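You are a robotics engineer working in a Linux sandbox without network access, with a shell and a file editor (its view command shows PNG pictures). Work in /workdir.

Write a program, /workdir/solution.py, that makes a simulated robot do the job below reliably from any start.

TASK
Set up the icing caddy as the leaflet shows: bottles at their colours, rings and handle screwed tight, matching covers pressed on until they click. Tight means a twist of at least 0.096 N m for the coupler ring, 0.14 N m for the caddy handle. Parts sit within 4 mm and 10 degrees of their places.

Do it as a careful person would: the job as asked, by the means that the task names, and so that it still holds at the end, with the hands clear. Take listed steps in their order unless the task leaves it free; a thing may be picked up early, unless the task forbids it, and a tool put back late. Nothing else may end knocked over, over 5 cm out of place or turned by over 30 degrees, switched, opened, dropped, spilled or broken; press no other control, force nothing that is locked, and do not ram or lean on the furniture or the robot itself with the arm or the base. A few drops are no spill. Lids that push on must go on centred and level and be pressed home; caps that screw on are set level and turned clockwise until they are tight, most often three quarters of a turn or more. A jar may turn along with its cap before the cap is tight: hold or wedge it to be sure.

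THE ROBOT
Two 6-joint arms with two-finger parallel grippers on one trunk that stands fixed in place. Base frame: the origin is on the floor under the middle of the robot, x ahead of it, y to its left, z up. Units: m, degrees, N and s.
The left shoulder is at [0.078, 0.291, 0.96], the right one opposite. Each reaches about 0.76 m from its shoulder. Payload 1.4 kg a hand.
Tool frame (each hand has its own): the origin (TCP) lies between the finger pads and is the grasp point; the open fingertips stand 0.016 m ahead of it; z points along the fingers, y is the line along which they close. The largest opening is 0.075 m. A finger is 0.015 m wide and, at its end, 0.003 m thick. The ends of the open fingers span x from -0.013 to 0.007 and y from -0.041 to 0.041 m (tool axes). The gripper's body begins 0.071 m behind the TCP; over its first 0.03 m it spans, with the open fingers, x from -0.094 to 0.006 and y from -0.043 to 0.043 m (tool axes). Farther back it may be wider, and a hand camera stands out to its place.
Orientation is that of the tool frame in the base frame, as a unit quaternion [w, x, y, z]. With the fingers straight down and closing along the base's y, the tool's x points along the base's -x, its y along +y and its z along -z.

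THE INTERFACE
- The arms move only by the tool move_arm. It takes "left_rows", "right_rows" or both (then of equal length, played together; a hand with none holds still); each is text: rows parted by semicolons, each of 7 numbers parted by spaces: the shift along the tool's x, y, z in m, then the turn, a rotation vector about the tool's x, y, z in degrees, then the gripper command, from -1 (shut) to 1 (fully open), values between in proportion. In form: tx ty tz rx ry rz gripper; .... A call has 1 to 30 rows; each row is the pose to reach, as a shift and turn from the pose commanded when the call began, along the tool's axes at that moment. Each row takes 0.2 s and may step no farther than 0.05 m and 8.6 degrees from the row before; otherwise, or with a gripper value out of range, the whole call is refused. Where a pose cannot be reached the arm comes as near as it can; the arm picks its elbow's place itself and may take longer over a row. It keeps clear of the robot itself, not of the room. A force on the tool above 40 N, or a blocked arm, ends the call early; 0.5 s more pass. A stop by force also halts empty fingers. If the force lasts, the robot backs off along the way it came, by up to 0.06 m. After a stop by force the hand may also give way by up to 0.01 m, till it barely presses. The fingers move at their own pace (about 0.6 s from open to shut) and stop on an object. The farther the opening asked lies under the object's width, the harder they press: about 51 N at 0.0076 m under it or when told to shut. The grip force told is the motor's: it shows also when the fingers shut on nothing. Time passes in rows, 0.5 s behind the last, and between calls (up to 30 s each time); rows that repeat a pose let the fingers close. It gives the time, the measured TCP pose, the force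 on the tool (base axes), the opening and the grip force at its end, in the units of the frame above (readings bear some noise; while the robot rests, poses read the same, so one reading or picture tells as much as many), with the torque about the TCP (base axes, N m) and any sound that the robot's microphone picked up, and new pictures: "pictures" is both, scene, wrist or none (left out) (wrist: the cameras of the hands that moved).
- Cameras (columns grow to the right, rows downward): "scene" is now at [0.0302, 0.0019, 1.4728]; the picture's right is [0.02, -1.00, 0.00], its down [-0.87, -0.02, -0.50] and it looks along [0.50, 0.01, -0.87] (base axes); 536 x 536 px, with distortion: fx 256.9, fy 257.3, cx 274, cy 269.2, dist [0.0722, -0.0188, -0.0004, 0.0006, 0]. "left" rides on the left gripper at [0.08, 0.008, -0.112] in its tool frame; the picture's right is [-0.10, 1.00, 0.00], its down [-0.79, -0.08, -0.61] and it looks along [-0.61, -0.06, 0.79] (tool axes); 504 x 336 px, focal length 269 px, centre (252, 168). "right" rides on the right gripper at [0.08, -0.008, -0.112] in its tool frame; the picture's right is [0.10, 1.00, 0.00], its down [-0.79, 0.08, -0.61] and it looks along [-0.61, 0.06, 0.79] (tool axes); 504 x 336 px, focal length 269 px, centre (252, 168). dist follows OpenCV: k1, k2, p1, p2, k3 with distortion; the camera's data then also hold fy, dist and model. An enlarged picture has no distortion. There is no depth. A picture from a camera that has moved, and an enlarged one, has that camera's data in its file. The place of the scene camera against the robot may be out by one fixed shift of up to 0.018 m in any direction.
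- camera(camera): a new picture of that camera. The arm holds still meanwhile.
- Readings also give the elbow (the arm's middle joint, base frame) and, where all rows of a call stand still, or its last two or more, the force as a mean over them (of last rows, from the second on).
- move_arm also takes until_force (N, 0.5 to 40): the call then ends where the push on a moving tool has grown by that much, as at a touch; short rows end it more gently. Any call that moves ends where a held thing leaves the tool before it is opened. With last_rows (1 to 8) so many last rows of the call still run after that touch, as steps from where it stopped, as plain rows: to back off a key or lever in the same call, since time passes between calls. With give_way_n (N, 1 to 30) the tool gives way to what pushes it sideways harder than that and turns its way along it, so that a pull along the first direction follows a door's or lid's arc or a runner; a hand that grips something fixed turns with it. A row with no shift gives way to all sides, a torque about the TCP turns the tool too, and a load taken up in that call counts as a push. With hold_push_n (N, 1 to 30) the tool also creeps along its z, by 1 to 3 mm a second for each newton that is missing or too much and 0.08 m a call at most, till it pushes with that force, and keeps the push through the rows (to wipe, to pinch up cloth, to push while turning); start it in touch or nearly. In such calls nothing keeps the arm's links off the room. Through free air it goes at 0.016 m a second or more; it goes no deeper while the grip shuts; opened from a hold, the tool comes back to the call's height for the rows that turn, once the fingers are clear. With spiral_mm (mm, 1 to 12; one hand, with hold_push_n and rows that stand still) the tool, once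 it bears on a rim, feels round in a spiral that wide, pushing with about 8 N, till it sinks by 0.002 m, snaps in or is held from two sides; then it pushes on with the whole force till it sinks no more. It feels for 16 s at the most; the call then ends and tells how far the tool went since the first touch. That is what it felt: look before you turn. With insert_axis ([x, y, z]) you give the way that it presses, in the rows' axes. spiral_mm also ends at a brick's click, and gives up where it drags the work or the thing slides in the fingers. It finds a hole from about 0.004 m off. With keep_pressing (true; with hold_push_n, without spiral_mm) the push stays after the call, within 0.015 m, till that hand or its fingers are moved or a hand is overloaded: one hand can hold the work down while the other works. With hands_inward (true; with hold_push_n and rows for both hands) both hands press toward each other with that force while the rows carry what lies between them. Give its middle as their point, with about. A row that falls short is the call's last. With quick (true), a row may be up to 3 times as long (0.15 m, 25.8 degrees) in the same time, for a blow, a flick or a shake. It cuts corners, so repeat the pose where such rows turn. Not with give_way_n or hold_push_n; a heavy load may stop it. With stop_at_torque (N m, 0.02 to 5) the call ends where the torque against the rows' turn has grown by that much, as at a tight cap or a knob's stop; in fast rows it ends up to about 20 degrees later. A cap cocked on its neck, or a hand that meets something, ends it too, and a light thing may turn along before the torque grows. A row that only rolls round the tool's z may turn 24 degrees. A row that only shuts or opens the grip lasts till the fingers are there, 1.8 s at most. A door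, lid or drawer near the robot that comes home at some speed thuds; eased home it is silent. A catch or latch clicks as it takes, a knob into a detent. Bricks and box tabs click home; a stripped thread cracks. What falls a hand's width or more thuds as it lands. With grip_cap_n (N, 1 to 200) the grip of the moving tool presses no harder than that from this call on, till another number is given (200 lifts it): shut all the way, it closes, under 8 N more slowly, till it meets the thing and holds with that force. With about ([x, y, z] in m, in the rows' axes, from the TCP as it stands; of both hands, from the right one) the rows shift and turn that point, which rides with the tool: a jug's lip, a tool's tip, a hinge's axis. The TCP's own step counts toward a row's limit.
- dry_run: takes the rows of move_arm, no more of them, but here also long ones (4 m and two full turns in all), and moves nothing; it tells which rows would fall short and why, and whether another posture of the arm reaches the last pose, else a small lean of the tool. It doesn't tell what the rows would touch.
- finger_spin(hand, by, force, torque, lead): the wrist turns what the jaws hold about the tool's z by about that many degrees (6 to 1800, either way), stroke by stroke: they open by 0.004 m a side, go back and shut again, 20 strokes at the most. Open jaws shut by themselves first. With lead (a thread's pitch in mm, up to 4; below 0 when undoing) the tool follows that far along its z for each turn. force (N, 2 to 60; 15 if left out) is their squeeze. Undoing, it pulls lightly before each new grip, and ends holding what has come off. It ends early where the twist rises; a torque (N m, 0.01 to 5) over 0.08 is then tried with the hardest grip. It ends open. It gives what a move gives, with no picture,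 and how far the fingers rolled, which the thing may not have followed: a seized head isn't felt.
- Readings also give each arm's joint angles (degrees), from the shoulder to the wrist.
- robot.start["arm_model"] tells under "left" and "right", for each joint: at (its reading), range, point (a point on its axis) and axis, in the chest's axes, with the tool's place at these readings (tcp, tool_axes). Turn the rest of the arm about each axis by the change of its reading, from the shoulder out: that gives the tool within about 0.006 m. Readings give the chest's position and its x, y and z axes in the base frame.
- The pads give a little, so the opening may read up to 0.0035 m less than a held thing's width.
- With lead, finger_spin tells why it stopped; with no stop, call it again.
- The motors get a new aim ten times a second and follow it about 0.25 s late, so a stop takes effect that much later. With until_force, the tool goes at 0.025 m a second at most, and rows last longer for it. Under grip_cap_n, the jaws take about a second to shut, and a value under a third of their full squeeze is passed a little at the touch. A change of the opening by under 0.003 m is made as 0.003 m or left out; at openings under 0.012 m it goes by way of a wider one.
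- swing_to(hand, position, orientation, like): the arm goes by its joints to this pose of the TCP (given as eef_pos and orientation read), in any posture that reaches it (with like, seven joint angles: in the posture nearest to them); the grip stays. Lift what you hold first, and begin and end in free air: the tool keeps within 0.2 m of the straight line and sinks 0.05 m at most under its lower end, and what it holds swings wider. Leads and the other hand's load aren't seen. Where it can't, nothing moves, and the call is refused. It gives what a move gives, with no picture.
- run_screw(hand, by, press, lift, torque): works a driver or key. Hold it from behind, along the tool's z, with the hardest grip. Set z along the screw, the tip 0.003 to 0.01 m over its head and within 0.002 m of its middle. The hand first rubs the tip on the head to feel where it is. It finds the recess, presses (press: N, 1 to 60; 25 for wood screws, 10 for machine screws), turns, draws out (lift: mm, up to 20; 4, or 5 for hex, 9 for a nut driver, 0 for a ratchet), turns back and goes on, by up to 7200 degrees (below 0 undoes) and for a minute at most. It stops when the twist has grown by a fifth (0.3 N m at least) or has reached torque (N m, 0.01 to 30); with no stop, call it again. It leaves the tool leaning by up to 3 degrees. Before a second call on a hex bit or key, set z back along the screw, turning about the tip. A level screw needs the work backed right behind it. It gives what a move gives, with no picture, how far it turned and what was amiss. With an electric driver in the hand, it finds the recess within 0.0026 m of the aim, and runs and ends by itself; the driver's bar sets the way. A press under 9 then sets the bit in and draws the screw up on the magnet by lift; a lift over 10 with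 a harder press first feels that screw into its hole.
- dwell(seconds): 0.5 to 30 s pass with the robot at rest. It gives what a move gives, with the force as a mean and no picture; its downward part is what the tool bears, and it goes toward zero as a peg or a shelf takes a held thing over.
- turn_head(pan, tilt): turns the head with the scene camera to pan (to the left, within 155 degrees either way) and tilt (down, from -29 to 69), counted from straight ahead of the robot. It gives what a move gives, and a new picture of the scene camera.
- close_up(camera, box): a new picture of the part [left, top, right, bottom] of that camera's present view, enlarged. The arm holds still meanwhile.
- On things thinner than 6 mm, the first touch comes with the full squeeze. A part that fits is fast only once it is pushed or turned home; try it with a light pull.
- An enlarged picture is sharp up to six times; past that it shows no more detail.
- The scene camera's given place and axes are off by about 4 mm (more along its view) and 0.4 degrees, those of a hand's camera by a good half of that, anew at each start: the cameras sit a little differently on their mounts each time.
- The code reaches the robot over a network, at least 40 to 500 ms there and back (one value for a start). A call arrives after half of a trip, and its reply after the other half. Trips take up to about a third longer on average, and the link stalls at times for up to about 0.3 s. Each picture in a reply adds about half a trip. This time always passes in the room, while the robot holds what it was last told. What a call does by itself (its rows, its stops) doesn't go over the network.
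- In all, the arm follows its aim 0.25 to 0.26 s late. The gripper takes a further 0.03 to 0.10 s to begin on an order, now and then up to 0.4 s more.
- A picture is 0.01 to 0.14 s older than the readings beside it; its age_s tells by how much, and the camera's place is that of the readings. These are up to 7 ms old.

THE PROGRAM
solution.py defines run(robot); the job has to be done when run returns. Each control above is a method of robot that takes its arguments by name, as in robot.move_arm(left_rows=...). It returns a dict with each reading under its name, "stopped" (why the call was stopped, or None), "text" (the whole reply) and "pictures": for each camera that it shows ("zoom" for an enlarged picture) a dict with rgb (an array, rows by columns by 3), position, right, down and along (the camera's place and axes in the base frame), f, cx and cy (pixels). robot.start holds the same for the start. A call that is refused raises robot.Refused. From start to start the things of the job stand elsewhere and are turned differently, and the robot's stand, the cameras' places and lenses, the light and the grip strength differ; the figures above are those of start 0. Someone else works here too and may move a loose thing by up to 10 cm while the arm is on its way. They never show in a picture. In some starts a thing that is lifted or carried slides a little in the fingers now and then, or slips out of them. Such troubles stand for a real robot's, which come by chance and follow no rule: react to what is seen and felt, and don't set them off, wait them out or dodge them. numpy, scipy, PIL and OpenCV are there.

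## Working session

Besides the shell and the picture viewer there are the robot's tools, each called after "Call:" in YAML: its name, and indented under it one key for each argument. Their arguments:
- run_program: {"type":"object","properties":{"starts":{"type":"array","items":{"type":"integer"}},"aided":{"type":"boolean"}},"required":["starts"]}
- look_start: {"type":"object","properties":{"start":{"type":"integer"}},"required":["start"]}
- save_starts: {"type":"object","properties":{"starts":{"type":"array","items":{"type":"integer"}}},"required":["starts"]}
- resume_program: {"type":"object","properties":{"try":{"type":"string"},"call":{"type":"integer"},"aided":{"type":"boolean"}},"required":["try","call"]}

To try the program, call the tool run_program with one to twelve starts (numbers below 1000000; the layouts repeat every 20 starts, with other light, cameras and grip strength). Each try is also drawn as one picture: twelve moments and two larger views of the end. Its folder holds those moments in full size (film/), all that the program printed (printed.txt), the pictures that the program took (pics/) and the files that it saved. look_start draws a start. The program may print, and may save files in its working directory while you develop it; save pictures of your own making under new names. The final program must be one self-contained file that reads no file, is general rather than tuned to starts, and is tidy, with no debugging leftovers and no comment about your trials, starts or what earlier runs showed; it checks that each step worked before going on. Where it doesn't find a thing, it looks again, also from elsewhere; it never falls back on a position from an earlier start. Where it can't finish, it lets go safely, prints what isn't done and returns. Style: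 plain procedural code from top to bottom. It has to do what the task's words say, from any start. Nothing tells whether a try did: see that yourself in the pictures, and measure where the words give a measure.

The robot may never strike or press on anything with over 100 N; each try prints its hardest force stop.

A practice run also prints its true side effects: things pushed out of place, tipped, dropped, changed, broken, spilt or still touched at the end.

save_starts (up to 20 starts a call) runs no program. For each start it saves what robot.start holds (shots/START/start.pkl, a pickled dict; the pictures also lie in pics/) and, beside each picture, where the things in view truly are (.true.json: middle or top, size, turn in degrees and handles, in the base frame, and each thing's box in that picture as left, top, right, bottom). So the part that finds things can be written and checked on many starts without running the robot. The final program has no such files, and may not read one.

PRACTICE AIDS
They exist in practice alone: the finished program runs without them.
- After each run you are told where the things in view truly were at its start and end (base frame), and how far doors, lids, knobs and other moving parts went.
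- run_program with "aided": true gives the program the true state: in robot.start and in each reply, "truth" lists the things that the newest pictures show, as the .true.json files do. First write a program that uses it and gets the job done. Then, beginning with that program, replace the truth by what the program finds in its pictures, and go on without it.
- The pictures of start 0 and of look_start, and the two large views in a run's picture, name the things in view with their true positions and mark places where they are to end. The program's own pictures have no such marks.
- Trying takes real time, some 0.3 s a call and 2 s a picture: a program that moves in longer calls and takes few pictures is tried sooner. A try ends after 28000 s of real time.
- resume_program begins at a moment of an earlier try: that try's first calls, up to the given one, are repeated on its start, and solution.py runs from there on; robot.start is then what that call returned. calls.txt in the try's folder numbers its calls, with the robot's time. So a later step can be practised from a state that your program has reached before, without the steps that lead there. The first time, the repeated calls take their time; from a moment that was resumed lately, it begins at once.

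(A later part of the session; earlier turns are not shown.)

```bash
cd /workdir && cat my/src/f_room.py my/src/g_look.py my/src/h_find.py
```

```text
# ---------------------------------------------------------------- clearance and routes

PARKED = np.array([-20, -15, 75, 70, 90, 0]) * DEG
FINGER_SKIN, PALM_SKIN = (np.vstack([piece.skin for piece in pieces]) for pieces in (FINGER, PALM))
FAR = 30 * MM


def thing(kind, shape, frame, colour=None):
    return Record(kind=kind, shape=shape, pose=frame, colour=colour, place=None, failed={})


def name(part):
    return f"{part.colour} {part.kind}" if part.colour else part.kind


def everything(*but):
    """All things that stand still, but for the given ones."""
    held = [arm.held for arm in state.arms]
    return [one for one in state.fixtures + state.parts
            if one.pose is not None and not any(one is other for other in held + list(but))]


def gaps(points, things, floor=True):
    """How far each point (poses by points by 3) stays from the table and the things, up to FAR."""
    out = np.minimum(points[..., 2] - state.table, FAR) if floor else np.full(points.shape[:2], FAR)
    low, high = points.min(1) - FAR, points.max(1) + FAR
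    for one in things:
        corners = apply(one.pose, one.shape.corners)
        first, last = corners.min(0), corners.max(0)
        rows = np.flatnonzero(((low < last) & (high > first)).all(1))
        row, column = np.nonzero((abs(points[rows] - (first + last) / 2) < (last - first) / 2 + FAR).all(2))
        near = rows[row], column
        for planes in placed(one.shape.hulls, one.pose):
            out[near] = np.minimum(out[near], (points[near] @ planes[:, :3].T + planes[:, 3]).max(1))
    return out


def finger_frames(opening):
    return [pose((0, side * opening / 2, 0), np.diag([1, side, 1])) for side in (1, -1)]


def hand_skin(opening):
    return np.vstack([apply(frame, FINGER_SKIN) for frame in finger_frames(opening)] + [PALM_SKIN])


def hand_hulls(arm):
    tool = tool_of(arm)
    fingers = [placed([piece.planes for piece in FINGER], tool @ frame) for frame in finger_frames(arm.width)]
    return fingers[0] + fingers[1] + placed([piece.planes for piece in PALM], tool)


def hand_room(tools, opening, things, floor=True):
    """The hand's clearance at each tool pose; its far parts count as a little thicker than they are."""
    skin = hand_skin(opening)
    return np.concatenate([(gaps(apply(tools[k:k + 200], skin), things, floor) - 0.02 * norm(skin)).min(1)
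                           for k in range(0, len(tools), 200)] + [np.zeros(0)])


def arm_room(arm, joints, things):
    """The clearance of the forearm's end from the things, and of the hand from the upper arm."""
    shoulder, elbow, end, tool = links(arm.sign, joints)
    under = end[:, None] + np.array([[0, 0, -55], [35, 0, -40], [-35, 0, -40], [0, 35, -40], [0, -35, -40]]) * MM
    hand = apply(tool, np.array([CAMERA_PLACE, [0, 0, 0]]))
    way = unit(elbow - shoulder)[:, None]
    share = np.clip(((hand - shoulder[:, None]) * way).sum(2, keepdims=True), -0.1, UPPER_ARM)
    apart = norm(hand - shoulder[:, None] - share * way).min(1)
    return np.minimum(gaps(under + arm.model[18:], things).min(1), apart - 0.085)


def room_at(arm, joints, things):
    tools = shifted(forward(arm.sign, joints), arm.model[18:])
    room = np.minimum(hand_room(tools, arm.width, things), arm_room(arm, joints, things))
    if arm.held:
        room = np.minimum(room, gaps(apply(tools @ arm.grip, arm.held.shape.skin), things).min(1))
    return room


def route(arm, goal):
    """Joint waypoints to the goal that keep clear of everything, by the shortest of many detours."""
    start, things = joints_of(arm), everything()
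    random = np.random.default_rng(0)
    detours = [[]]
    for share in np.linspace(0.05, 1, 12):
        for high in (PARKED, PARKED + np.array([0, 0, -10, -40, 0, 0]) * DEG):
            first, second = (end + share * (high - end) * [0, 1, 1, 1, 0.3, 0.3] for end in (start, goal))
            detours += [[first], [second], [(first + second) / 2], [first, second]]
    detours += [[via + random.normal(0, 6 * DEG, 6) for via in vias] for vias in detours[1:] * 2]
    paths = sorted((np.array([start, *vias, goal]) for vias in detours), key=lambda p: norm(np.diff(p, axis=0)).sum())
    end_room = room_at(arm, np.array([start, goal]), things)
    end_tips = forward(arm.sign, np.array([start, goal]))[:, :3, 3]
    best, best_slack = None, -8 * MM
    for path in paths:
        if (path[1:-1] < JOINT_RANGE[0] + 8 * DEG).any() or (path[1:-1] > JOINT_RANGE[1] - 8 * DEG).any():
            continue
        joints = subdivide(arm.sign, path, 0.3)
        away = norm(forward(arm.sign, joints)[:, None, :3, 3] - end_tips)
        wanted = np.minimum((end_room - 1 * MM + 0.15 * away).min(1), 20 * MM)
        slack = (room_at(arm, joints, things) - wanted).min()
        if slack > best_slack:
            best, best_slack = path[1:], slack
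        if slack >= 0:
            break
    if best is None:
        raise Trouble("no free way for the arm")
    return best


def travel(arm, goal, fade=True):
    arm.trim = np.zeros(3)
    if not follow(arm, subdivide(arm.sign, np.vstack([joints_of(arm), route(arm, goal)]), 0.6), fade=fade):
        raise Trouble(f"the {arm.side} arm was stopped on its way")


def park(arm):
    if abs(joints_of(arm) - PARKED).max() > 8 * DEG:
        travel(arm, PARKED, fade=False)


# ---------------------------------------------------------------- looking, and learning the arms' errors

def zoom_box(lens, frame, point, half):
    """The part of a camera's view that holds a ball round the point."""
    local = apply(inverse(frame), point)
    size = np.array(lens["rgb"].shape[1::-1])
    centre = local[:2] / local[2] * lens["f"] + [lens["cx"], lens["cy"]]
    reach = np.clip(half * lens["f"] * norm(local) / local[2] ** 2, size.min() / 12, size.min() / 2) * size / size.min()
    centre = np.clip(centre, reach, size - reach)
    return [int(value) for value in np.r_[centre - reach, centre + reach]]


def head_look(point, half):
    box = zoom_box(state.head, state.head_error @ camera_pose(state.head), point, half)
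    data = state.robot.close_up(camera="scene", box=box)["pictures"]["zoom"]
    return make_picture(data, state.head_error @ camera_pose(data), "scene", sum(map(hand_hulls, state.arms), []))


def hand_look(arm, point, half):
    box = zoom_box(arm.lens, true_camera(arm, arm.motors, arm.model), point, half)
    data = state.robot.close_up(camera=arm.side, box=box)["pictures"]["zoom"]
    arm.motors = solve(arm.sign, camera_pose(data) @ inverse(arm.mount))[0]
    return make_picture(data, true_camera(arm, arm.motors, arm.model), arm.side, hand_hulls(arm)[:9])


def hulls_of(things):
    return sum((placed(one.shape.hulls, one.pose) for one in things), [])


def level(frame):
    return pose(frame[:3, 3], turn(between(frame[:3, 2], UP)) @ frame[:3, :3])


def find_caddy():
    """Finds the caddy with the head camera, and sets that camera's pose right by it."""
    for pan in (0, 15, -15):
        state.head = state.robot.turn_head(pan=pan, tilt=55)["pictures"]["scene"]
        state.head_error = np.eye(4)
        wide = head_look(np.array([0.5, 0.5 * np.tan(pan * DEG), 0.8]), 0.3)
        frames = [pose((x, y, 0.8), turn(UP * yaw * DEG)) for x in np.arange(0.3, 0.75, 0.1)
                  for y in np.arange(-0.3, 0.35, 0.1) for yaw in range(-32, 33, 4)]
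        fits = [fit([wide], CADDY, frame, doubt(20, 1)) for frame in best_scans(wide, CADDY, frames, 0.06, 4, 2)]
        found = max(fits, key=lambda one: one.support)
        found = fit([head_look(found.pivot, 0.12)], CADDY, found.pose, doubt(10, 1))
        if found.support > 0.5:
            state.caddy = thing("caddy", CADDY, level(found.pose))
            state.head_error = state.caddy.pose @ inverse(found.pose)
            state.table = found.pose[2, 3] - CADDY_HEIGHT - TRAY_HEIGHT
            state.fixtures.append(state.caddy)
            return
    raise Trouble("the caddy was not found")


def calibration_views(arm, count):
    """Joint angles, as unlike as may be, from which the hand camera sees the whole caddy."""
    low, high = np.array([[-15, -20, 45, -10, 50, -80], [75, 55, 125, 75, 130, 80]]) * DEG
    joints = np.random.default_rng(1).uniform(low, high, (40000, 6))
    tools, target = forward(arm.sign, joints), state.caddy.pose[:3, 3]
    cameras = tools @ arm.mount
    x, y, z = apply(inverse(cameras), target[None])[:, 0].T
    in_view = (abs(x / z) < 0.4) & (abs(y / z + 0.18) < 0.18) & (abs(z - 0.32) < 0.1)
    from_above = unit(cameras[:, :3, 3] - target)[:, 2] > 0.5
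    joints = joints[in_view & from_above & (tools[:, 2, 3] > target[2] + 0.17)]
    joints = joints[room_at(arm, joints, everything()) > 20 * MM]
    chosen = [joints[norm(joints - np.median(joints, axis=0)).argmin()]]
    while len(chosen) < count:
        chosen.append(joints[norm((joints[:, None] - np.array(chosen)) * [2, 1.5, 1.5, 1, 1, 1]).min(1).argmax()])
    return chosen


def learn(arm):
    """Fits the arm's error model to all its sightings of the caddy."""
    motors, seen, expected, weights = (np.array(column) for column in zip(*arm.sightings))

    def misfit(scaled):
        error = expected[:, 0] @ inverse(true_camera(arm, motors, scaled * MODEL_DOUBT)) @ expected[:, 1]
        change = np.column_stack([(error - seen)[:, :3, 3], turn_vector(error[:, :3, :3] @ seen[:, :3, :3].mT)])
        return np.r_[(weights @ change[..., None]).ravel(), scaled]

    arm.model = least_squares(misfit, arm.model / MODEL_DOUBT, loss="soft_l1", f_scale=2).x * MODEL_DOUBT


def sight_caddy(arm):
    caddy = state.caddy.pose
    picture = hand_look(arm, caddy[:3, 3], 0.12 if arm.sightings else 0.16)
    eye, look = picture.pose[:3, 3], unit(caddy[:3, 3] - picture.pose[:3, 3])
    frames = [turned(caddy, look * roll * DEG, eye) for roll in range(-8, 9, 2)]
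    others = hulls_of(state.parts)
    fits = [fit([picture], CADDY, frame, doubt(20, 5), 6 * MM, others, frame[:3, 3])
            for frame in best_scans(picture, CADDY, frames, 0.05, 2, 4) + [caddy]]
    found = max(fits, key=lambda one: one.support)
    if found.support > 0.45 and found.count > 120:
        weights = inverse(np.linalg.cholesky(found.doubt + doubt(0.3, 0.05)))
        arm.sightings.append((arm.motors, found.pose, [picture.pose, caddy], weights))
        learn(arm)


def calibrate(arm):
    arm.sightings = []
    views = calibration_views(arm, 16)
    while views and len(arm.sightings) < 10:
        nearest = norm(np.array(views[:10 - len(arm.sightings)]) - joints_of(arm)).argmin() if arm.sightings else 0
        travel(arm, views.pop(nearest))
        sight_caddy(arm)
    park(arm)
    if len(arm.sightings) < 6:
        raise Trouble(f"the {arm.side} hand's camera does not find the caddy")


# ---------------------------------------------------------------- finding the things on the table

COLOURS = ("red", "yellow", "green", "blue")
# Hue and its spread in degrees, the range of saturation, the range of brightness against the tray's.
PAINTS = {"red": (0, 14, 0.42, 1, 0.2, 9), "yellow": (50, 14, 0.53, 1, 0.2, 9), "green": (130, 35, 0.27, 1, 0.2, 9),
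          "blue": (212, 25, 0.4, 1, 0.2, 9), "handle": (6, 15, 0.15, 0.7, 0, 1.25), "brush": (0, 181, -1, 0.3, 0, 0.65),
          "ring": (0, 181, -1, 2, 0, 0.8), "tip": (0, 181, -1, 2, 0, 9)}
# The tilts in degrees at which a part comes to rest.
RESTS = {"bottle": (0, 52, 64, 77, 90), "handle": (0, 82, 87, 93), "cover": (0, 90, 180), "ring": (0, 180),
         "brush": (0, 90), "tip": (0, 108)}


def over(fixture, points):
    local = apply(inverse(fixture.pose), points)
    return (abs(local[..., :2]) < fixture.shape.corners.max(0)[:2]).all(-1)


def ground(points):
    """The height of what lies under the points: the table, the tray or the caddy."""
    return state.table + TRAY_HEIGHT * over(state.tray, points) + CADDY_HEIGHT * over(state.caddy, points)


def settle(shape, frame, way=UP):
    """Moves the frame along the given way till the shape rests on the ground."""
    for _ in range(2):
        points = apply(frame, shape.edges[:, :3])
        frame = shifted(frame, way / way[2] * (ground(points) - points[:, 2]).max())
    return frame


def silhouette(picture, pieces, frame, grow=0):
    mask = np.zeros(picture.lab.shape[:2], np.uint8)
    for piece in pieces:
        pixels = np.clip(project(picture, apply(frame, piece)) - 0.5, -9000, 9000)
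        cv2.fillConvexPoly(mask, cv2.convexHull(np.int32(pixels * 16)), 1, shift=4)
    return (cv2.dilate if grow > 0 else cv2.erode)(mask, np.ones((3, 3)), iterations=abs(grow)) > 0


def note_white(picture):
    """Takes the tray's grey as the measure of this camera's colours."""
    bare = silhouette(picture, TRAY.pieces, state.tray.pose) & ~silhouette(picture, CADDY.pieces, state.caddy.pose)
    if bare.mean() > 0.04:
        state.white[picture.camera] = np.median(picture.rgb[bare], axis=0)


def painted(picture, paint):
    centre, spread, dull, vivid, dark, bright = PAINTS[paint]
    hue, saturation, value = cv2.split(cv2.cvtColor(picture.rgb / state.white[picture.camera], cv2.COLOR_RGB2HSV))
    return ((abs((hue - centre + 180) % 360 - 180) < spread) & (dull < saturation) & (saturation < vivid)
            & (dark < value) & (value < bright))


def find_fixtures():
    """Finds the tray and the leaflet, and reads the colour of each socket's label."""
    caddy = state.caddy.pose
    wide = head_look(apply(caddy, [0.15, 0, 0]), 0.42)
    frames = [caddy @ pose((0, 0, -CADDY_HEIGHT), turn(UP * yaw * DEG)) for yaw in np.arange(-6, 6.1, 0.5)]
    frame = best_scans(wide, TRAY, frames, 0.06, 1)[0]
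    state.tray = thing("tray", TRAY, fit([wide], TRAY, frame, doubt([5, 5, 0.01], [0.01, 0.01, 1])).pose)
    frames = [pose((caddy[0, 3] + x, caddy[1, 3], state.table), turn(UP * yaw * DEG) @ turn([0, 30 * DEG, 0]))
              for x in (0.2, 0.24, 0.28) for yaw in range(-20, 21)]
    fits = [fit([wide], LEAFLET, frame, doubt([20, 20, 1], [0.1, 2, 3]), 6 * MM, pivot=frame[:3, 3])
            for frame in best_scans(wide, LEAFLET, frames, 0.08, 6)]
    state.leaflet = thing("leaflet", LEAFLET, max(fits, key=lambda one: one.support).pose)
    state.fixtures += [state.tray, state.leaflet, thing("holder", HOLDER, state.tray.pose @ pose(HOLDER_PLACE)),
                       thing("peg", PEG, state.tray.pose @ pose(PEG_PLACE))]
    note_white(wide)
    shares = [sample(painted(wide, colour).astype(np.float32), project(wide, apply(caddy, LABELS))) for colour in COLOURS]
    state.sockets = dict(zip(COLOURS, SOCKETS[linear_sum_assignment(shares, maximize=True)[1]]))


def rest_axes(kind):
    """The ways in which a part may stand or lie."""
    count = int(150 * SHAPES[kind].size ** 0.5)
    axes = []
    for tilt in RESTS[kind]:
        rolls = (0,) if kind != "bottle" else (0, 45) if tilt else range(0, 90, 15)
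        axes += [turn(UP * azimuth) @ turn([0, tilt * DEG, 0]) @ turn(UP * roll * DEG) for roll in rolls
                 for azimuth in np.linspace(0, 2 * np.pi, count if tilt % 180 else 1, endpoint=False)]
    return np.array(axes)


def rest_doubt(part, frame, shift):
    """How far a part at rest may be from where it is expected. A round part has no spin to find."""
    upright = abs(frame[2, 2]) > 0.999
    tilt = 0.3 if upright else shift
    return (doubt([shift, shift, 1 if upright else shift / 3], 0)
            + doubt(0, [tilt, tilt, 8 if part.kind == "bottle" else 0.1], frame[:3, :3]))


def screens(*but):
    """What may hide a part; the tray is lowered a little so that it does not hide the foot of what stands on it."""
    return (hulls_of([one for one in everything(*but) if one.kind not in ("tray", "stand", "peg")])
            + placed(TRAY.hulls, shifted(state.tray.pose, -2.5 * MM * UP)))


def judge(picture, part, frame, shift=8):
    """Fits the part to the picture, starting at the frame, and marks it for its edges and its paint."""
    shape, eye = part.shape, picture.pose[:3, 3]
    found = fit([picture], shape, frame, rest_doubt(part, frame, shift), 5 * MM, screens(part))
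    found.pose = settle(shape, found.pose, found.pivot - eye)
    found.mark = found.support * min(found.count / len(outline(shape, found.pose, eye)) / 0.6, 1)
    if part.colour or part.kind == "handle":
        mask, body = painted(picture, part.colour or part.kind), silhouette(picture, shape.pieces[:1], found.pose)
        halo = silhouette(picture, shape.pieces, found.pose, 7) & ~silhouette(picture, shape.pieces, found.pose, 3)
        found.mark *= min(mask[body].sum() / (0.6 * body.sum() + 1), 1) * (1 - mask[halo].sum() / (halo.sum() + 1))
    return found


def unexplained(picture, part):
    """The pixels that no known thing accounts for."""
    taken = np.zeros(picture.lab.shape[:2], bool)
    for one in everything(part):
        if one.kind not in ("tray", "stand", "holder") and (one.kind, part.kind) != ("leaflet", "bottle"):
            taken |= silhouette(picture, one.shape.pieces, one.pose, 2)
    rim = np.zeros(taken.shape, np.uint8)
    for pixel in visible_edges(picture, TRAY, state.tray.pose, [])[1]:
        cv2.circle(rim, pixel.astype(int), 3, 1, -1)
    return ~taken & (rim == 0)


def guesses(picture, part, spots, radius):
    """Scores and frames of the part's best outlines round each of the spots."""
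    shape, eye = part.shape, picture.pose[:3, 3]
    free = unexplained(picture, part)
    mask = painted(picture, part.colour or part.kind) & free
    near_paint = cv2.dilate(mask.astype(np.float32), np.ones((5, 5))) if part.kind != "ring" else 1
    field = edge_field(picture, 1.5) * np.float32(free * (0.35 + 0.65 * near_paint))[..., None]
    axes, results = rest_axes(part.kind), []
    for spot in spots:
        scale = picture.f / norm(spot - eye)
        left, top = np.maximum(project(picture, spot + UP * shape.size / 2) - radius * scale, 0).astype(int)
        area = mask[top:, left:][:int(2 * radius * scale), :int(2 * radius * scale)].sum() / scale ** 2
        if area < min(0.45 * shape.size, 0.025 if part.colour else 0.011) ** 2:
            continue
        frames = pose(spot - axes @ shape.middle, axes)
        frames[:, 2, 3] += ground(spot) - apply(frames, shape.corners)[..., 2].min(1)
        results += [scan(picture, field, shape, frame, radius) for frame in frames]
    return [(score, picture, frame) for score, frame in results]


def search(part, pictures):
    """Looks for a part all over the table, leaving out what is known to be something else."""
    spots = np.mgrid[-0.24:0.34:0.08, -0.36:0.37:0.08, -0.03:0:1].reshape(3, -1).T + state.caddy.pose[:3, 3]
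    offsets = np.array([abs(project(picture, spots) / picture.lab.shape[1::-1] - 0.5).max(1) for picture in pictures])
    results = []
    for index, picture in enumerate(pictures):
        results += guesses(picture, part, spots[(offsets.argmin(0) == index) & (offsets[index] < 0.55)], 0.045)
    best, tried = Record(mark=0), np.full((1, 6), np.inf)
    for _, picture, frame in sorted(results, key=lambda r: -r[0]):
        middle = apply(frame, part.shape.middle)
        key = np.r_[middle / part.shape.size * 3, frame[:3, 2] * 5]
        if len(tried) <= 24 and norm(tried - key).min() > 1:
            tried = np.vstack([tried, key])
            found = judge(picture, part, settle(part.shape, frame, middle - picture.pose[:3, 3]))
            best = max(best, found, key=lambda one: one.mark)
    return best


def survey():
    """Checks in the head camera that each loose part is where it was, and looks for those that are not."""
    for arm in state.arms:
        park(arm)
    tiles = [state.caddy.pose[:3, 3] + [x, y, 0] for x in (-0.12, 0.16) for y in (-0.27, 0, 0.27)]
    picture_of = functools.cache(lambda index: head_look(tiles[index], 0.2))
    loose = [part for part in state.parts if part.place is None]
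    for part in loose:
        if part.pose is not None:
            picture = picture_of(norm(tiles - apply(part.pose, part.shape.middle)).argmin())
            found = judge(picture, part, part.pose)
            say("check", name(part), round(found.mark, 2)) if found.mark < 0.45 else None
            part.pose = found.pose if found.mark > 0.38 else None
    for part in loose:
        if part.pose is None:
            found = search(part, [picture_of(index) for index in range(len(tiles))])
            part.pose = found.pose if found.mark > 0.38 else None
            say("search", name(part), round(found.mark, 2), part.pose is not None and (part.pose[:3, 3], tilt_of(part.pose) // DEG))
```

```bash
cd /workdir && cat my/src/i_plan.py my/src/j_hand.py my/src/k_job.py
```

```text
# ---------------------------------------------------------------- choosing grips

# Where a part is taken, in mm: height on its axis, width there, the pad's point that lies on the axis
# (ahead of the TCP); then the grip's cost, and whether it serves to fit the part or only to move it about.
HOLDS = {"brush": [(58, 9.6, 4, 0, True), (58, 9.6, 12.5, 1, True)],
         "bottle": [(50, 41, 5, 0, True), (62, 41, 8, 0.7, True), (35, 41, 4, 0.7, False), (92, 28.4, 6, 3, False)],
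         "tip": [(13.5, 23.6, 8, 0, True), (12, 23.6, 12, 1.5, True)],
         "ring": [(10, 37.4, 10, 0, True)],
         "cover": [(27, 31, 3, 0, True), (27, 31, 8, 0.4, True), (27, 31, 12, 1.5, True)],
         "handle": [(150, 30.6, 4, 0, True), (150, 30.6, 9, 0.7, True), (95, 15, 8, 0, False), (95, 15, 12, 1, False)]}
SPINS = pose(axes=turn(np.outer(np.arange(0, 360, 15) * DEG, UP)))
PLAY = 11 * MM
NEVER = 1e3


def grips_for(kind):
    """The tool's poses in the part's frame; the fingers come at any angle in a plane through its axis."""
    shape, grips = SHAPES[kind], []

    def add(axes, height, width, depth, cost, fitting):
        tool = pose(UP * height * MM - axes @ [0.5 * MM, 0, depth * MM], axes)
        back = 32 * MM - apply(inverse(tool), shape.corners)[:, 2].min()
        grips.append(Record(tool=tool, width=width * MM, cost=cost, fitting=fitting, back=min(back, 0.11), flat=width == 41))

    for height, width, depth, cost, fitting in HOLDS[kind]:
        for angle in range(-140, 141, 10):
            add(hand_axes(0, angle * DEG), height, width, depth, cost + 0.7 * (angle < 0) + (abs(angle) - 35) ** 2 / 1000 * (abs(angle) <= 70) + 1.2 * (abs(angle) > 70),
                fitting and abs(angle) <= 70)
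    if kind == "cover":
        for angle in (90, -90):
            add(turn([angle * DEG, 0, 0]), 20, 40, 0, 1.5, False)
    return grips


def backed(tools, distance):
    return tools @ pose(-np.multiply.outer(distance, UP))


def stances(arm, grips, frame, lift, things=None):
    """The cost of each grip at each spin round a part; without things only reach and the ground count."""
    tools = frame @ SPINS @ np.array([grip.tool for grip in grips])[:, None]
    square = np.arange(len(SPINS)) % (len(SPINS) // 4) == 0
    rows, columns = np.nonzero((tools[..., 2, 2] < -0.25) & np.array([square | (not grip.flat) for grip in grips]))
    here = tools[rows, columns]
    ways = np.stack([here, shifted(here, UP * lift), backed(here, np.array([grip.back for grip in grips])[rows])])
    joints, margin = joints_for(arm, ways)
    margin = margin.min(0)
    cost = 2 * np.exp(-margin / (6 * DEG)) + 0.3 * (joints[0, :, 5] / (90 * DEG)) ** 2
    room = np.where(margin > 3 * DEG, FAR, -FAR)
    widths = np.array([grip.width for grip in grips])[rows]
    for width in np.unique(widths):
        which = np.flatnonzero((widths == width) & (room > 0))
        skin = hand_skin(width + PLAY)
        heights = here[which, 2, :3] @ skin.T + here[which, 2, 3:] - 0.02 * norm(skin)
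        room[which] = heights.min(1) - ground(frame[:3, 3] if things is None else np.array([9, 9, 0]))
        which = which[room[which] > 0]
        if things is not None and len(which):
            room[which] = things_room(arm, ways[:, which], joints[:, which], width + PLAY, things)
    costs = np.full(tools.shape[:2], NEVER)
    costs[rows, columns] = np.where(room > -5 * MM, cost + 2.5 * np.exp(-room / (2 * MM)), NEVER) + NEVER * (room < 0) * (things is None)
    return costs, tools


def things_room(arm, ways, joints, opening, things):
    """The clearance on the way in and out. Fixed things must stay clear; loose ones may be brushed at a cost."""
    loose = [one for one in things if one.kind in SHAPES and one.place is None]
    fixed = [one for one in things if not any(one is other for other in loose)]
    tools = np.concatenate([ways, pose((ways[:1, :, :3, 3] + ways[2:, :, :3, 3]) / 2, ways[0, :, :3, :3])])
    firm, soft = (hand_room(tools.reshape(-1, 4, 4), opening, group).reshape(4, -1).min(0) for group in (fixed, loose))
    firm = np.minimum(firm, arm_room(arm, joints.reshape(-1, 6), things).reshape(3, -1).min(0))
    return np.where(firm > 0.5 * MM, np.minimum(firm, soft), -FAR)


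def free_frames(part):
    """Poses on free ground in which the part could be put down, standing or lying."""
    things = [one for one in everything(part) if one.kind != "tray"]
    grid = np.mgrid[-0.22:0.2:0.02, -0.33:0.34:0.02, 0:1].reshape(3, -1).T + state.caddy.pose[:3, 3]
    grid[:, 2] = ground(grid)
    frames = []
    for tilt in {"ring": (0,), "tip": (0, 108), "handle": (86.5,), "brush": (90,)}.get(part.kind, (0, 90)):
        radius = part.shape.size if tilt else part.shape.corners[:, 0].max()
        rim = in_plane(np.linspace(0, 2 * np.pi, 16), np.full(16, np.pi / 2))
        even = (ground(grid[:, None] + rim * (radius + 5 * MM)) == grid[:, 2:]).all(1)
        around = grid[:, None] + np.vstack([rim * radius, rim * (radius + 25 * MM), rim * radius / 2]) + UP * 10 * MM
        room = np.where(even, gaps(around, things, floor=False).min(1), -1)
        for _ in range(8):
            spot = grid[(room - 0.02 * abs(grid[:, 0] - 0.36)).argmax()]
            if room.max() < -12 * MM:
                break
            room[norm(grid - spot) < 0.09] = -1
            for azimuth in range(0, 360, 30) if tilt else (0, 30, 60) if part.kind == "bottle" else (0,):
                axes = turn(UP * azimuth * DEG) @ turn([0, tilt * DEG, 0])
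                frames.append(settle(part.shape, pose(spot - axes @ part.shape.middle, axes)))
    if part.kind == "handle":
        frames.append(state.tray.pose @ pose(PEG_PLACE))
    return frames


def plan(part, goal, lift):
    """The first leg of the cheapest way to the goal, with stops on the table where the grip has to change."""
    grips, things = grips_for(part.kind), everything(part)
    frames, exact = [part.pose, goal], [True, True]
    fitting = np.array([[0 if grip.fitting else NEVER] for grip in grips])

    def rate(index):
        results = [stances(arm, grips, frames[index], lift if index == 1 else 35 * MM, things if exact[index] else None)
                   for arm in state.arms]
        return np.array([costs + (fitting if index == 1 else 0) for costs, _ in results]), results[0][1]

    rated = [rate(0), rate(1)]
    penalty = np.array([[3 + grip.cost + part.failed.get((arm.side, index), 0) for index, grip in enumerate(grips)]
                        for arm in state.arms]).ravel()
    while True:
        best = np.array([costs.min(2).ravel() for costs, _ in rated], np.float32)
        legs = np.array([(row + penalty + best).min(1) for row in best])
        total, before = dijkstra(legs, indices=1, return_predecessors=True)
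        path = [0]
        while path[-1] != 1:
            path.append(before[path[-1]])
        rough = [index for index in path if not exact[index]]
        if len(frames) == 2 and total[0] > 9 and (more := free_frames(part)):
            frames, exact = frames + more, exact + [False] * len(more)
            rated += [rate(index) for index in range(2, len(frames))]
        elif total[0] >= NEVER:
            raise Trouble(f"no grip reaches the {name(part)}")
        elif rough:
            exact[rough[0]] = True
            rated[rough[0]] = rate(rough[0])
        else:
            break
    side, index = divmod((best[0] + penalty + best[path[1]]).argmin(), len(grips))
    pick, put = (rated[k][1][index, rated[k][0][side, index].argmin()] for k in path[:2])
    return Record(arm=state.arms[side], grip=grips[index], key=(state.arms[side].side, index), pick=pick, put=put,
                  frame=frames[path[1]], last=path[1] == 1, total=total[0], legs=len(path) - 1)
# ---------------------------------------------------------------- taking and putting

GRIP_FORCE = 35


def set_fingers(arm, opening, force=GRIP_FORCE):
    arm.opening = opening
    send(arm, arm.aim[None], grip_cap_n=force)


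def opening_for(tools, width, part):
    """The opening with most room on both sides of the fingers."""
    openings = np.minimum(width + np.array([20, 16, 12, 9, 6]) * MM, 75 * MM)
    things = everything(part)
    rooms = [min(hand_room(tools, opening, things, floor=False).min() + 1 * MM, (opening - width) / 2) for opening in openings]
    return openings[np.argmax(np.round(rooms, 3))]


def sight_part(arm, part):
    """Looks at a part with the hand camera. Gives its pose as this hand finds it."""
    shape, others = part.shape, screens(part)
    picture = hand_look(arm, apply(part.pose, shape.middle), shape.size + 20 * MM)
    frames = [part.pose] + best_scans(picture, shape, [part.pose], 12 * MM, 1, others=others)
    prior = rest_doubt(part, part.pose, 3) + doubt([0, 0, 2], 0)
    found = max((fit([picture], shape, part.pose, prior, 4 * MM, others, start=frame) for frame in frames),
                key=lambda one: one.support)
    note(picture, [(part.shape, found.pose)], "part")
    say("  part", name(part), round(found.support, 2), found.count, (found.pivot - apply(part.pose, part.shape.middle)) / MM, turn_vector(found.pose[:3, :3] @ part.pose[:3, :3].T) / DEG)
    if found.support < 0.42:
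        raise Trouble(f"the {name(part)} is not where it was")
    return found.pose


def approach(arm, part, tool, grip):
    """Brings the open fingers round the part, after a close look at it. Gives the part's pose."""
    set_fingers(arm, opening_for(line(backed(tool, grip.back), tool, 20 * MM), grip.width, part))
    travel(arm, joints_for(arm, backed(tool, grip.back))[0])
    frame = sight_part(arm, part)
    rise = (apply(frame, part.shape.middle) - apply(part.pose, part.shape.middle))[2]
    tool = frame @ inverse(part.pose) @ tool
    skin = apply(tool, hand_skin(arm.opening))
    tool = shifted(tool, UP * max((ground(skin) + rise - skin[:, 2]).max() + 1.5 * MM, 0))
    arm.retreat = backed(tool, grip.back)
    reach(arm, tool, 1.5 * MM)
    return frame


def squeeze(arm, part, width, force=GRIP_FORCE):
    set_fingers(arm, 0, force)
    say("  width", round(arm.width / MM, 1), round(width / MM, 1))
    if not -5 * MM < arm.width - width < 4 * MM:
        raise Trouble(f"the fingers did not get the {name(part)}")


def centred(shape, grip):
    """The part's pose in the tool's frame, once the fingers have pushed it into the middle between them."""
    by_ends = abs(grip[1, 2]) > 0.7
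    across = grip[:3, :3] @ unit(grip[1, :3] * ([0, 0, 1] if by_ends else [1, 1, 0]))
    point = apply(grip, shape.middle if by_ends else UP * np.clip(inverse(grip)[2, 3], 0, shape.height))
    return shifted(turned(grip, between(across, np.array([0, 1, 0])), point), [0, -point[1], 0])


def pick(part, leg):
    arm = leg.arm
    frame = approach(arm, part, leg.pick, leg.grip)
    grip = centred(part.shape, inverse(tool_of(arm)) @ frame)
    squeeze(arm, part, leg.grip.width)
    arm.held, arm.grip, arm.retreat = part, grip, None
    glide(arm, shifted(tool_of(arm), UP * 35 * MM), fade=False)


def held_pose(arm):
    return tool_of(arm) @ arm.grip


def sight_held(arm, picture):
    """Measures how the part lies in the fingers: it can slide and turn between them, but hardly sideways."""
    part, tool = arm.held, tool_of(arm)
    expected = tool @ arm.grip
    fits = []
    for angle in (0, 10, -10, 22, -22, 40, -40):
        prior = doubt([2 + abs(angle), 0.7, 2 + abs(angle)], [0.7, 2 + abs(angle), 0.7], tool[:3, :3])
        start = turned(expected, tool[:3, 1] * angle * DEG, tool[:3, 3])
        start = best_scans(picture, part.shape, [start], 10 * MM, 1)[0] if angle else start
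        fits.append(fit([picture], part.shape, expected, prior, 4 * MM, screens(), tool[:3, 3], start))
        if fits[0].support > 0.55:
            break
    found = max(fits, key=lambda one: one.support)
    change = inverse(tool) @ found.pose @ inverse(arm.grip)
    say("  held", round(found.support, 2), found.count, len(fits), change[:3, 3] / MM, turn_vector(change[:3, :3]) / DEG)
    if found.support > 0.3:
        arm.grip = inverse(tool) @ found.pose
    return found.pose


def aligned(frame, goal, square):
    """The goal, spun about its axis to come nearest to the frame; a square part only by quarter turns."""
    near = turn(between(frame[:3, 2], goal[:3, 2])) @ frame[:3, :3]
    spin = turn_vector(goal[:3, :3].T @ near)[2]
    return goal @ pose(axes=turn(UP * (np.round(spin / (np.pi / 2)) * np.pi / 2 if square else spin)))


def let_go(arm, back):
    """Opens the fingers and draws them out."""
    part, tool = arm.held, tool_of(arm)
    part.pose = held_pose(arm)
    way = line(tool, backed(tool, back), 20 * MM)
    arm.held, arm.retreat = None, way[-1]
    set_fingers(arm, opening_for(way, arm.width + 1 * MM, part))
    withdraw(arm)


def withdraw(arm):
    tool, arm.retreat, arm.push = arm.retreat, None, np.zeros(3)
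    glide(arm, tool)


def put_down(part, leg):
    """Puts the part on the ground, to be taken anew with another grip."""
    arm = leg.arm
    travel(arm, joints_for(arm, shifted(leg.put, UP * 35 * MM))[0])
    picture = hand_look(arm, apply(held_pose(arm), part.shape.middle), part.shape.size + 15 * MM)
    note(picture, [(part.shape, sight_held(arm, picture))], "held")
    frame = settle(part.shape, aligned(held_pose(arm), leg.frame, leg.grip.flat))
    tool = frame @ inverse(arm.grip)
    reach(arm, shifted(tool, UP * 6 * MM), 2 * MM)
    glide(arm, tool, 2 * MM, push=-UP * 0.8)
    say("  put", (tool_of(arm) - tool)[:3, 3] / MM)
    let_go(arm, leg.grip.back)
    part.pose = settle(part.shape, part.pose)


# ---------------------------------------------------------------- fitting a part

def joined(things):
    """Several things as one shape, in the world frame."""
    edges = [np.column_stack([apply(one.pose, one.shape.edges[:, :3]),
                              (one.shape.edges[:, 3:12].reshape(-1, 3) @ one.pose[:3, :3].T).reshape(-1, 9),
                              one.shape.edges[:, 12]]) for one in things]
    return Record(edges=np.vstack(edges), hulls=hulls_of(things))


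def sight_seat(arm, seat):
    """Sees the held part and its seat in one picture. Gives the seat's pose as this hand finds it."""
    part, mouth = arm.held, apply(seat.pose, UP * seat.depth)
    foot = held_pose(arm)[:3, 3]
    picture = hand_look(arm, (foot + mouth) / 2 + UP * min(part.shape.height, 0.06) / 4, seat.view)
    frame = sight_held(arm, picture)
    if part.kind == "handle":
        picture, tool = head_look(mouth + UP * 40 * MM, 0.08), tool_of(arm)
        found = fit([picture], part.shape, frame, doubt([1.5, 1.5, 0.3], 1), 4 * MM, screens(), tool[:3, 3])
        say("  head", round(found.support, 2), found.count, (found.pose - frame)[:3, 3] / MM)
        if found.support > 0.4:
            frame, arm.grip = found.pose, inverse(tool) @ found.pose
    shape, others = joined(seat.base), screens(*seat.base) + placed(part.shape.hulls, frame)
    found = fit([picture], shape, np.eye(4), doubt(2, 0.4), 3.5 * MM, others, mouth)
    note(picture, [(part.shape, frame), (shape, found.pose)], "seat")
    say("  seat", round(found.support, 2), found.count, (found.pivot - mouth) / MM, turn_vector(found.pose[:3, :3]) / DEG)
    return shifted(seat.pose, found.pivot - mouth if found.support > 0.3 else np.zeros(3))


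def lower(arm, goal, height, force=0, **options):
    """Takes the held part straight to a height over its goal. Gives the height that it has reached."""
    glide(arm, shifted(goal, UP * height) @ inverse(arm.grip), 2 * MM, push=-UP * force, **options)
    say("  lower", round(height / MM, 1), force, (held_pose(arm) - goal)[:3, 3] / MM, arm.torque)
    return held_pose(arm)[2, 3] - goal[2, 3]


def insert(part, leg, seat):
    arm = leg.arm
    travel(arm, joints_for(arm, shifted(leg.put, UP * seat.lift))[0])
    for _ in range(2):
        goal = aligned(held_pose(arm), sight_seat(arm, seat), leg.grip.flat)
        reach(arm, shifted(goal, UP * (seat.depth + 5 * MM)) @ inverse(arm.grip))
    lower(arm, goal, max(seat.depth - 7 * MM, 0))
    lower(arm, goal, 0, 1.5)
    sight_seat(arm, seat)
    return goal


# ---------------------------------------------------------------- screwing

PITCH = 3.2 * MM


def orbit(arm, frame, tool, start, end, sink=0, **options):
    """Carries the tool, given in the frame, round that frame's axis from one spin to another."""
    share = np.linspace(0, 1, int(abs(end - start) / (6 * DEG)) + 2)[1:, None]
    trace(arm, frame @ pose(-UP * sink * share, turn(UP * (start + share * (end - start)))) @ tool, **options)


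def free_turns(arm, grips, part, frame):
    """For each grip and spin, how far the hand can go clockwise round the part from there."""
    near = [Record(tool=grip.tool, width=grip.width + 3 * MM, back=5 * MM, flat=False) for grip in grips]
    free = stances(arm, near, frame, 5 * MM, everything(part))[0] < 1.8
    steps = np.cumprod([np.roll(free, k, axis=1) for k in range(len(SPINS))], axis=0).sum(0)
    return (steps - 1) * 2 * np.pi / len(SPINS)


def screw(part, forces):
    grips = [grip for grip in grips_for(part.kind) if grip.fitting and grip.cost < 1.3 and grip.tool[0, 2] > -0.01]
    spans = np.array([free_turns(arm, grips, part, part.pose) for arm in state.arms])
    merit = np.minimum(spans, 200 * DEG) - np.array([[30 * DEG * grip.cost] for grip in grips])
    side, index, spin = np.unravel_index(merit.argmax(), merit.shape)
    arm, grip, first, span = state.arms[side], grips[index], spin * 2 * np.pi / len(SPINS), spans[side, index, spin]
    park(state.arms[1 - side])
    start = first - span / 2
    say("SCREW", arm.side, round(np.arcsin(grip.tool[0, 2]) / DEG), span / DEG)
    frame = approach(arm, part, part.pose @ pose(axes=turn(UP * start)) @ grip.tool, grip)
    opening, total = min(arm.opening, grip.width + 14 * MM), 0
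    for force, piece, most, limit in forces:
        goal = total + most * DEG
        tight = False
        while total < goal and not tight:
            squeeze(arm, part, grip.width, force)
            stop = max(first - span, start - (goal - total) - 1e-6)
            for end in np.linspace(start, stop, int((start - stop) / (piece * DEG) + 1.9))[1:]:
                sink = PITCH * (start - end) / (2 * np.pi)
                orbit(arm, frame, grip.tool, start, end, sink, fade=False)
                frame, total, start = shifted(frame, -UP * sink), total + start - end, end
                r = state.robot.last
                say('stroke', force, r[arm.side + '_grip_force'], round(total / DEG), 'at', (inverse(frame) @ tool_of(arm) @ inverse(grip.tool))[:3, 3] / MM, 'torque', arm.torque, r[arm.side + '_contact_force'])
                if arm.torque[2] > limit:
                    tight = True
                    break
            set_fingers(arm, opening)
            orbit(arm, frame, grip.tool, start, first)
            start = first
            part.pose = frame
            try:
                frame[2, 3] = sight_part(arm, part)[2, 3]
            except Trouble:
                pass
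            tell('ring', 'handle', 'red icing')
    orbit(arm, frame, grip.tool, start, first - span / 2, fade=False)
    arm.retreat = backed(tool_of(arm), grip.back)
    withdraw(arm)
# ---------------------------------------------------------------- the job

def seat_for(kind, colour):
    """Where a part is to end, what it sits on, how deep it goes in, and from how high it is brought."""
    caddy = state.caddy
    stack = [part for part in state.parts if part.place and part.place.colour == colour]
    base, offset, depth, lift, view, forces = {
        "brush": lambda: ([caddy], BRUSH_HOLE - UP * 20 * MM, 20, 35, 70, (3,)),
        "bottle": lambda: ([caddy], state.sockets[colour] - UP * 24 * MM, 24, 38, 90, (3,)),
        "tip": lambda: (stack, UP * 99.7 * MM, 11, 25, 40, (3,)),
        "ring": lambda: (stack, UP * 90 * MM, 48, 62, 45, (3,)),
        "cover": lambda: (stack, UP * 104 * MM, 34, 48, 50, (3, 10, 20, 28)),
        "handle": lambda: ([caddy], np.zeros(3), 14, 135, 100, (3,))}[kind]()
    return Record(colour=colour, base=base, pose=base[0].pose @ pose(offset), depth=depth * MM, lift=lift * MM, view=view * MM, forces=forces)


def fit_part(kind, colour):
    checkpoint(kind, colour)
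    survey()
    seat = seat_for(kind, colour)
    parts = [part for part in state.parts if part.kind == kind and part.colour in (None, colour)
             and part.place is None and part.pose is not None]
    part = min(parts, key=lambda one: (tilt_of(one.pose) > 0.3, one.pose[0, 3]))
    for _ in range(4):
        leg = plan(part, seat.pose, seat.lift)
        say("PLAN", name(part), leg.arm.side, round(np.arctan2(leg.grip.tool[0, 2], -leg.grip.tool[2, 2]) / DEG), round(leg.total, 1), leg.legs, joints_for(leg.arm, leg.pick)[0] // DEG, joints_for(leg.arm, leg.put)[0] // DEG)
        for arm in state.arms:
            if arm is not leg.arm:
                park(arm)
        pick(part, leg)
        if leg.last:
            return part, leg, seat, insert(part, leg, seat)
        put_down(part, leg)
        survey()


def prepare(robot):
    state.robot, state.clicks, state.parts, state.table, state.white = robot, 0, [], 0.76, {}
    state.arms = [make_arm(robot.start, side) for side in SIDES]
    state.fixtures = [thing("stand", box(200, 500, -300, 0, spacing=0.1), pose((-0.035, 0, 0.9)))]
    for arm in state.arms:
        park(arm)
    find_caddy()
    find_fixtures()
    state.parts = [thing(kind, SHAPES[kind], None, colour) for kind in ("bottle", "cover") for colour in COLOURS]
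    state.parts += [thing(kind, SHAPES[kind], None) for kind in ["handle", "brush"] + ["tip"] * 4 + ["ring"] * 4]
    survey()
    for arm in state.arms:
        calibrate(arm)


def steps():
    far_first = sorted(COLOURS, key=lambda colour: -state.sockets[colour][0])
    return [("brush", None)] + [(kind, colour) for kind in ("bottle", "tip") for colour in far_first]


def run(robot):
    if not resumed(robot):
        prepare(robot)
    for kind, colour in steps():
        if not any(part.kind == kind and part.place and part.place.colour == colour for part in state.parts):
            fit_part(kind, colour)
    checkpoint("end", None)
```

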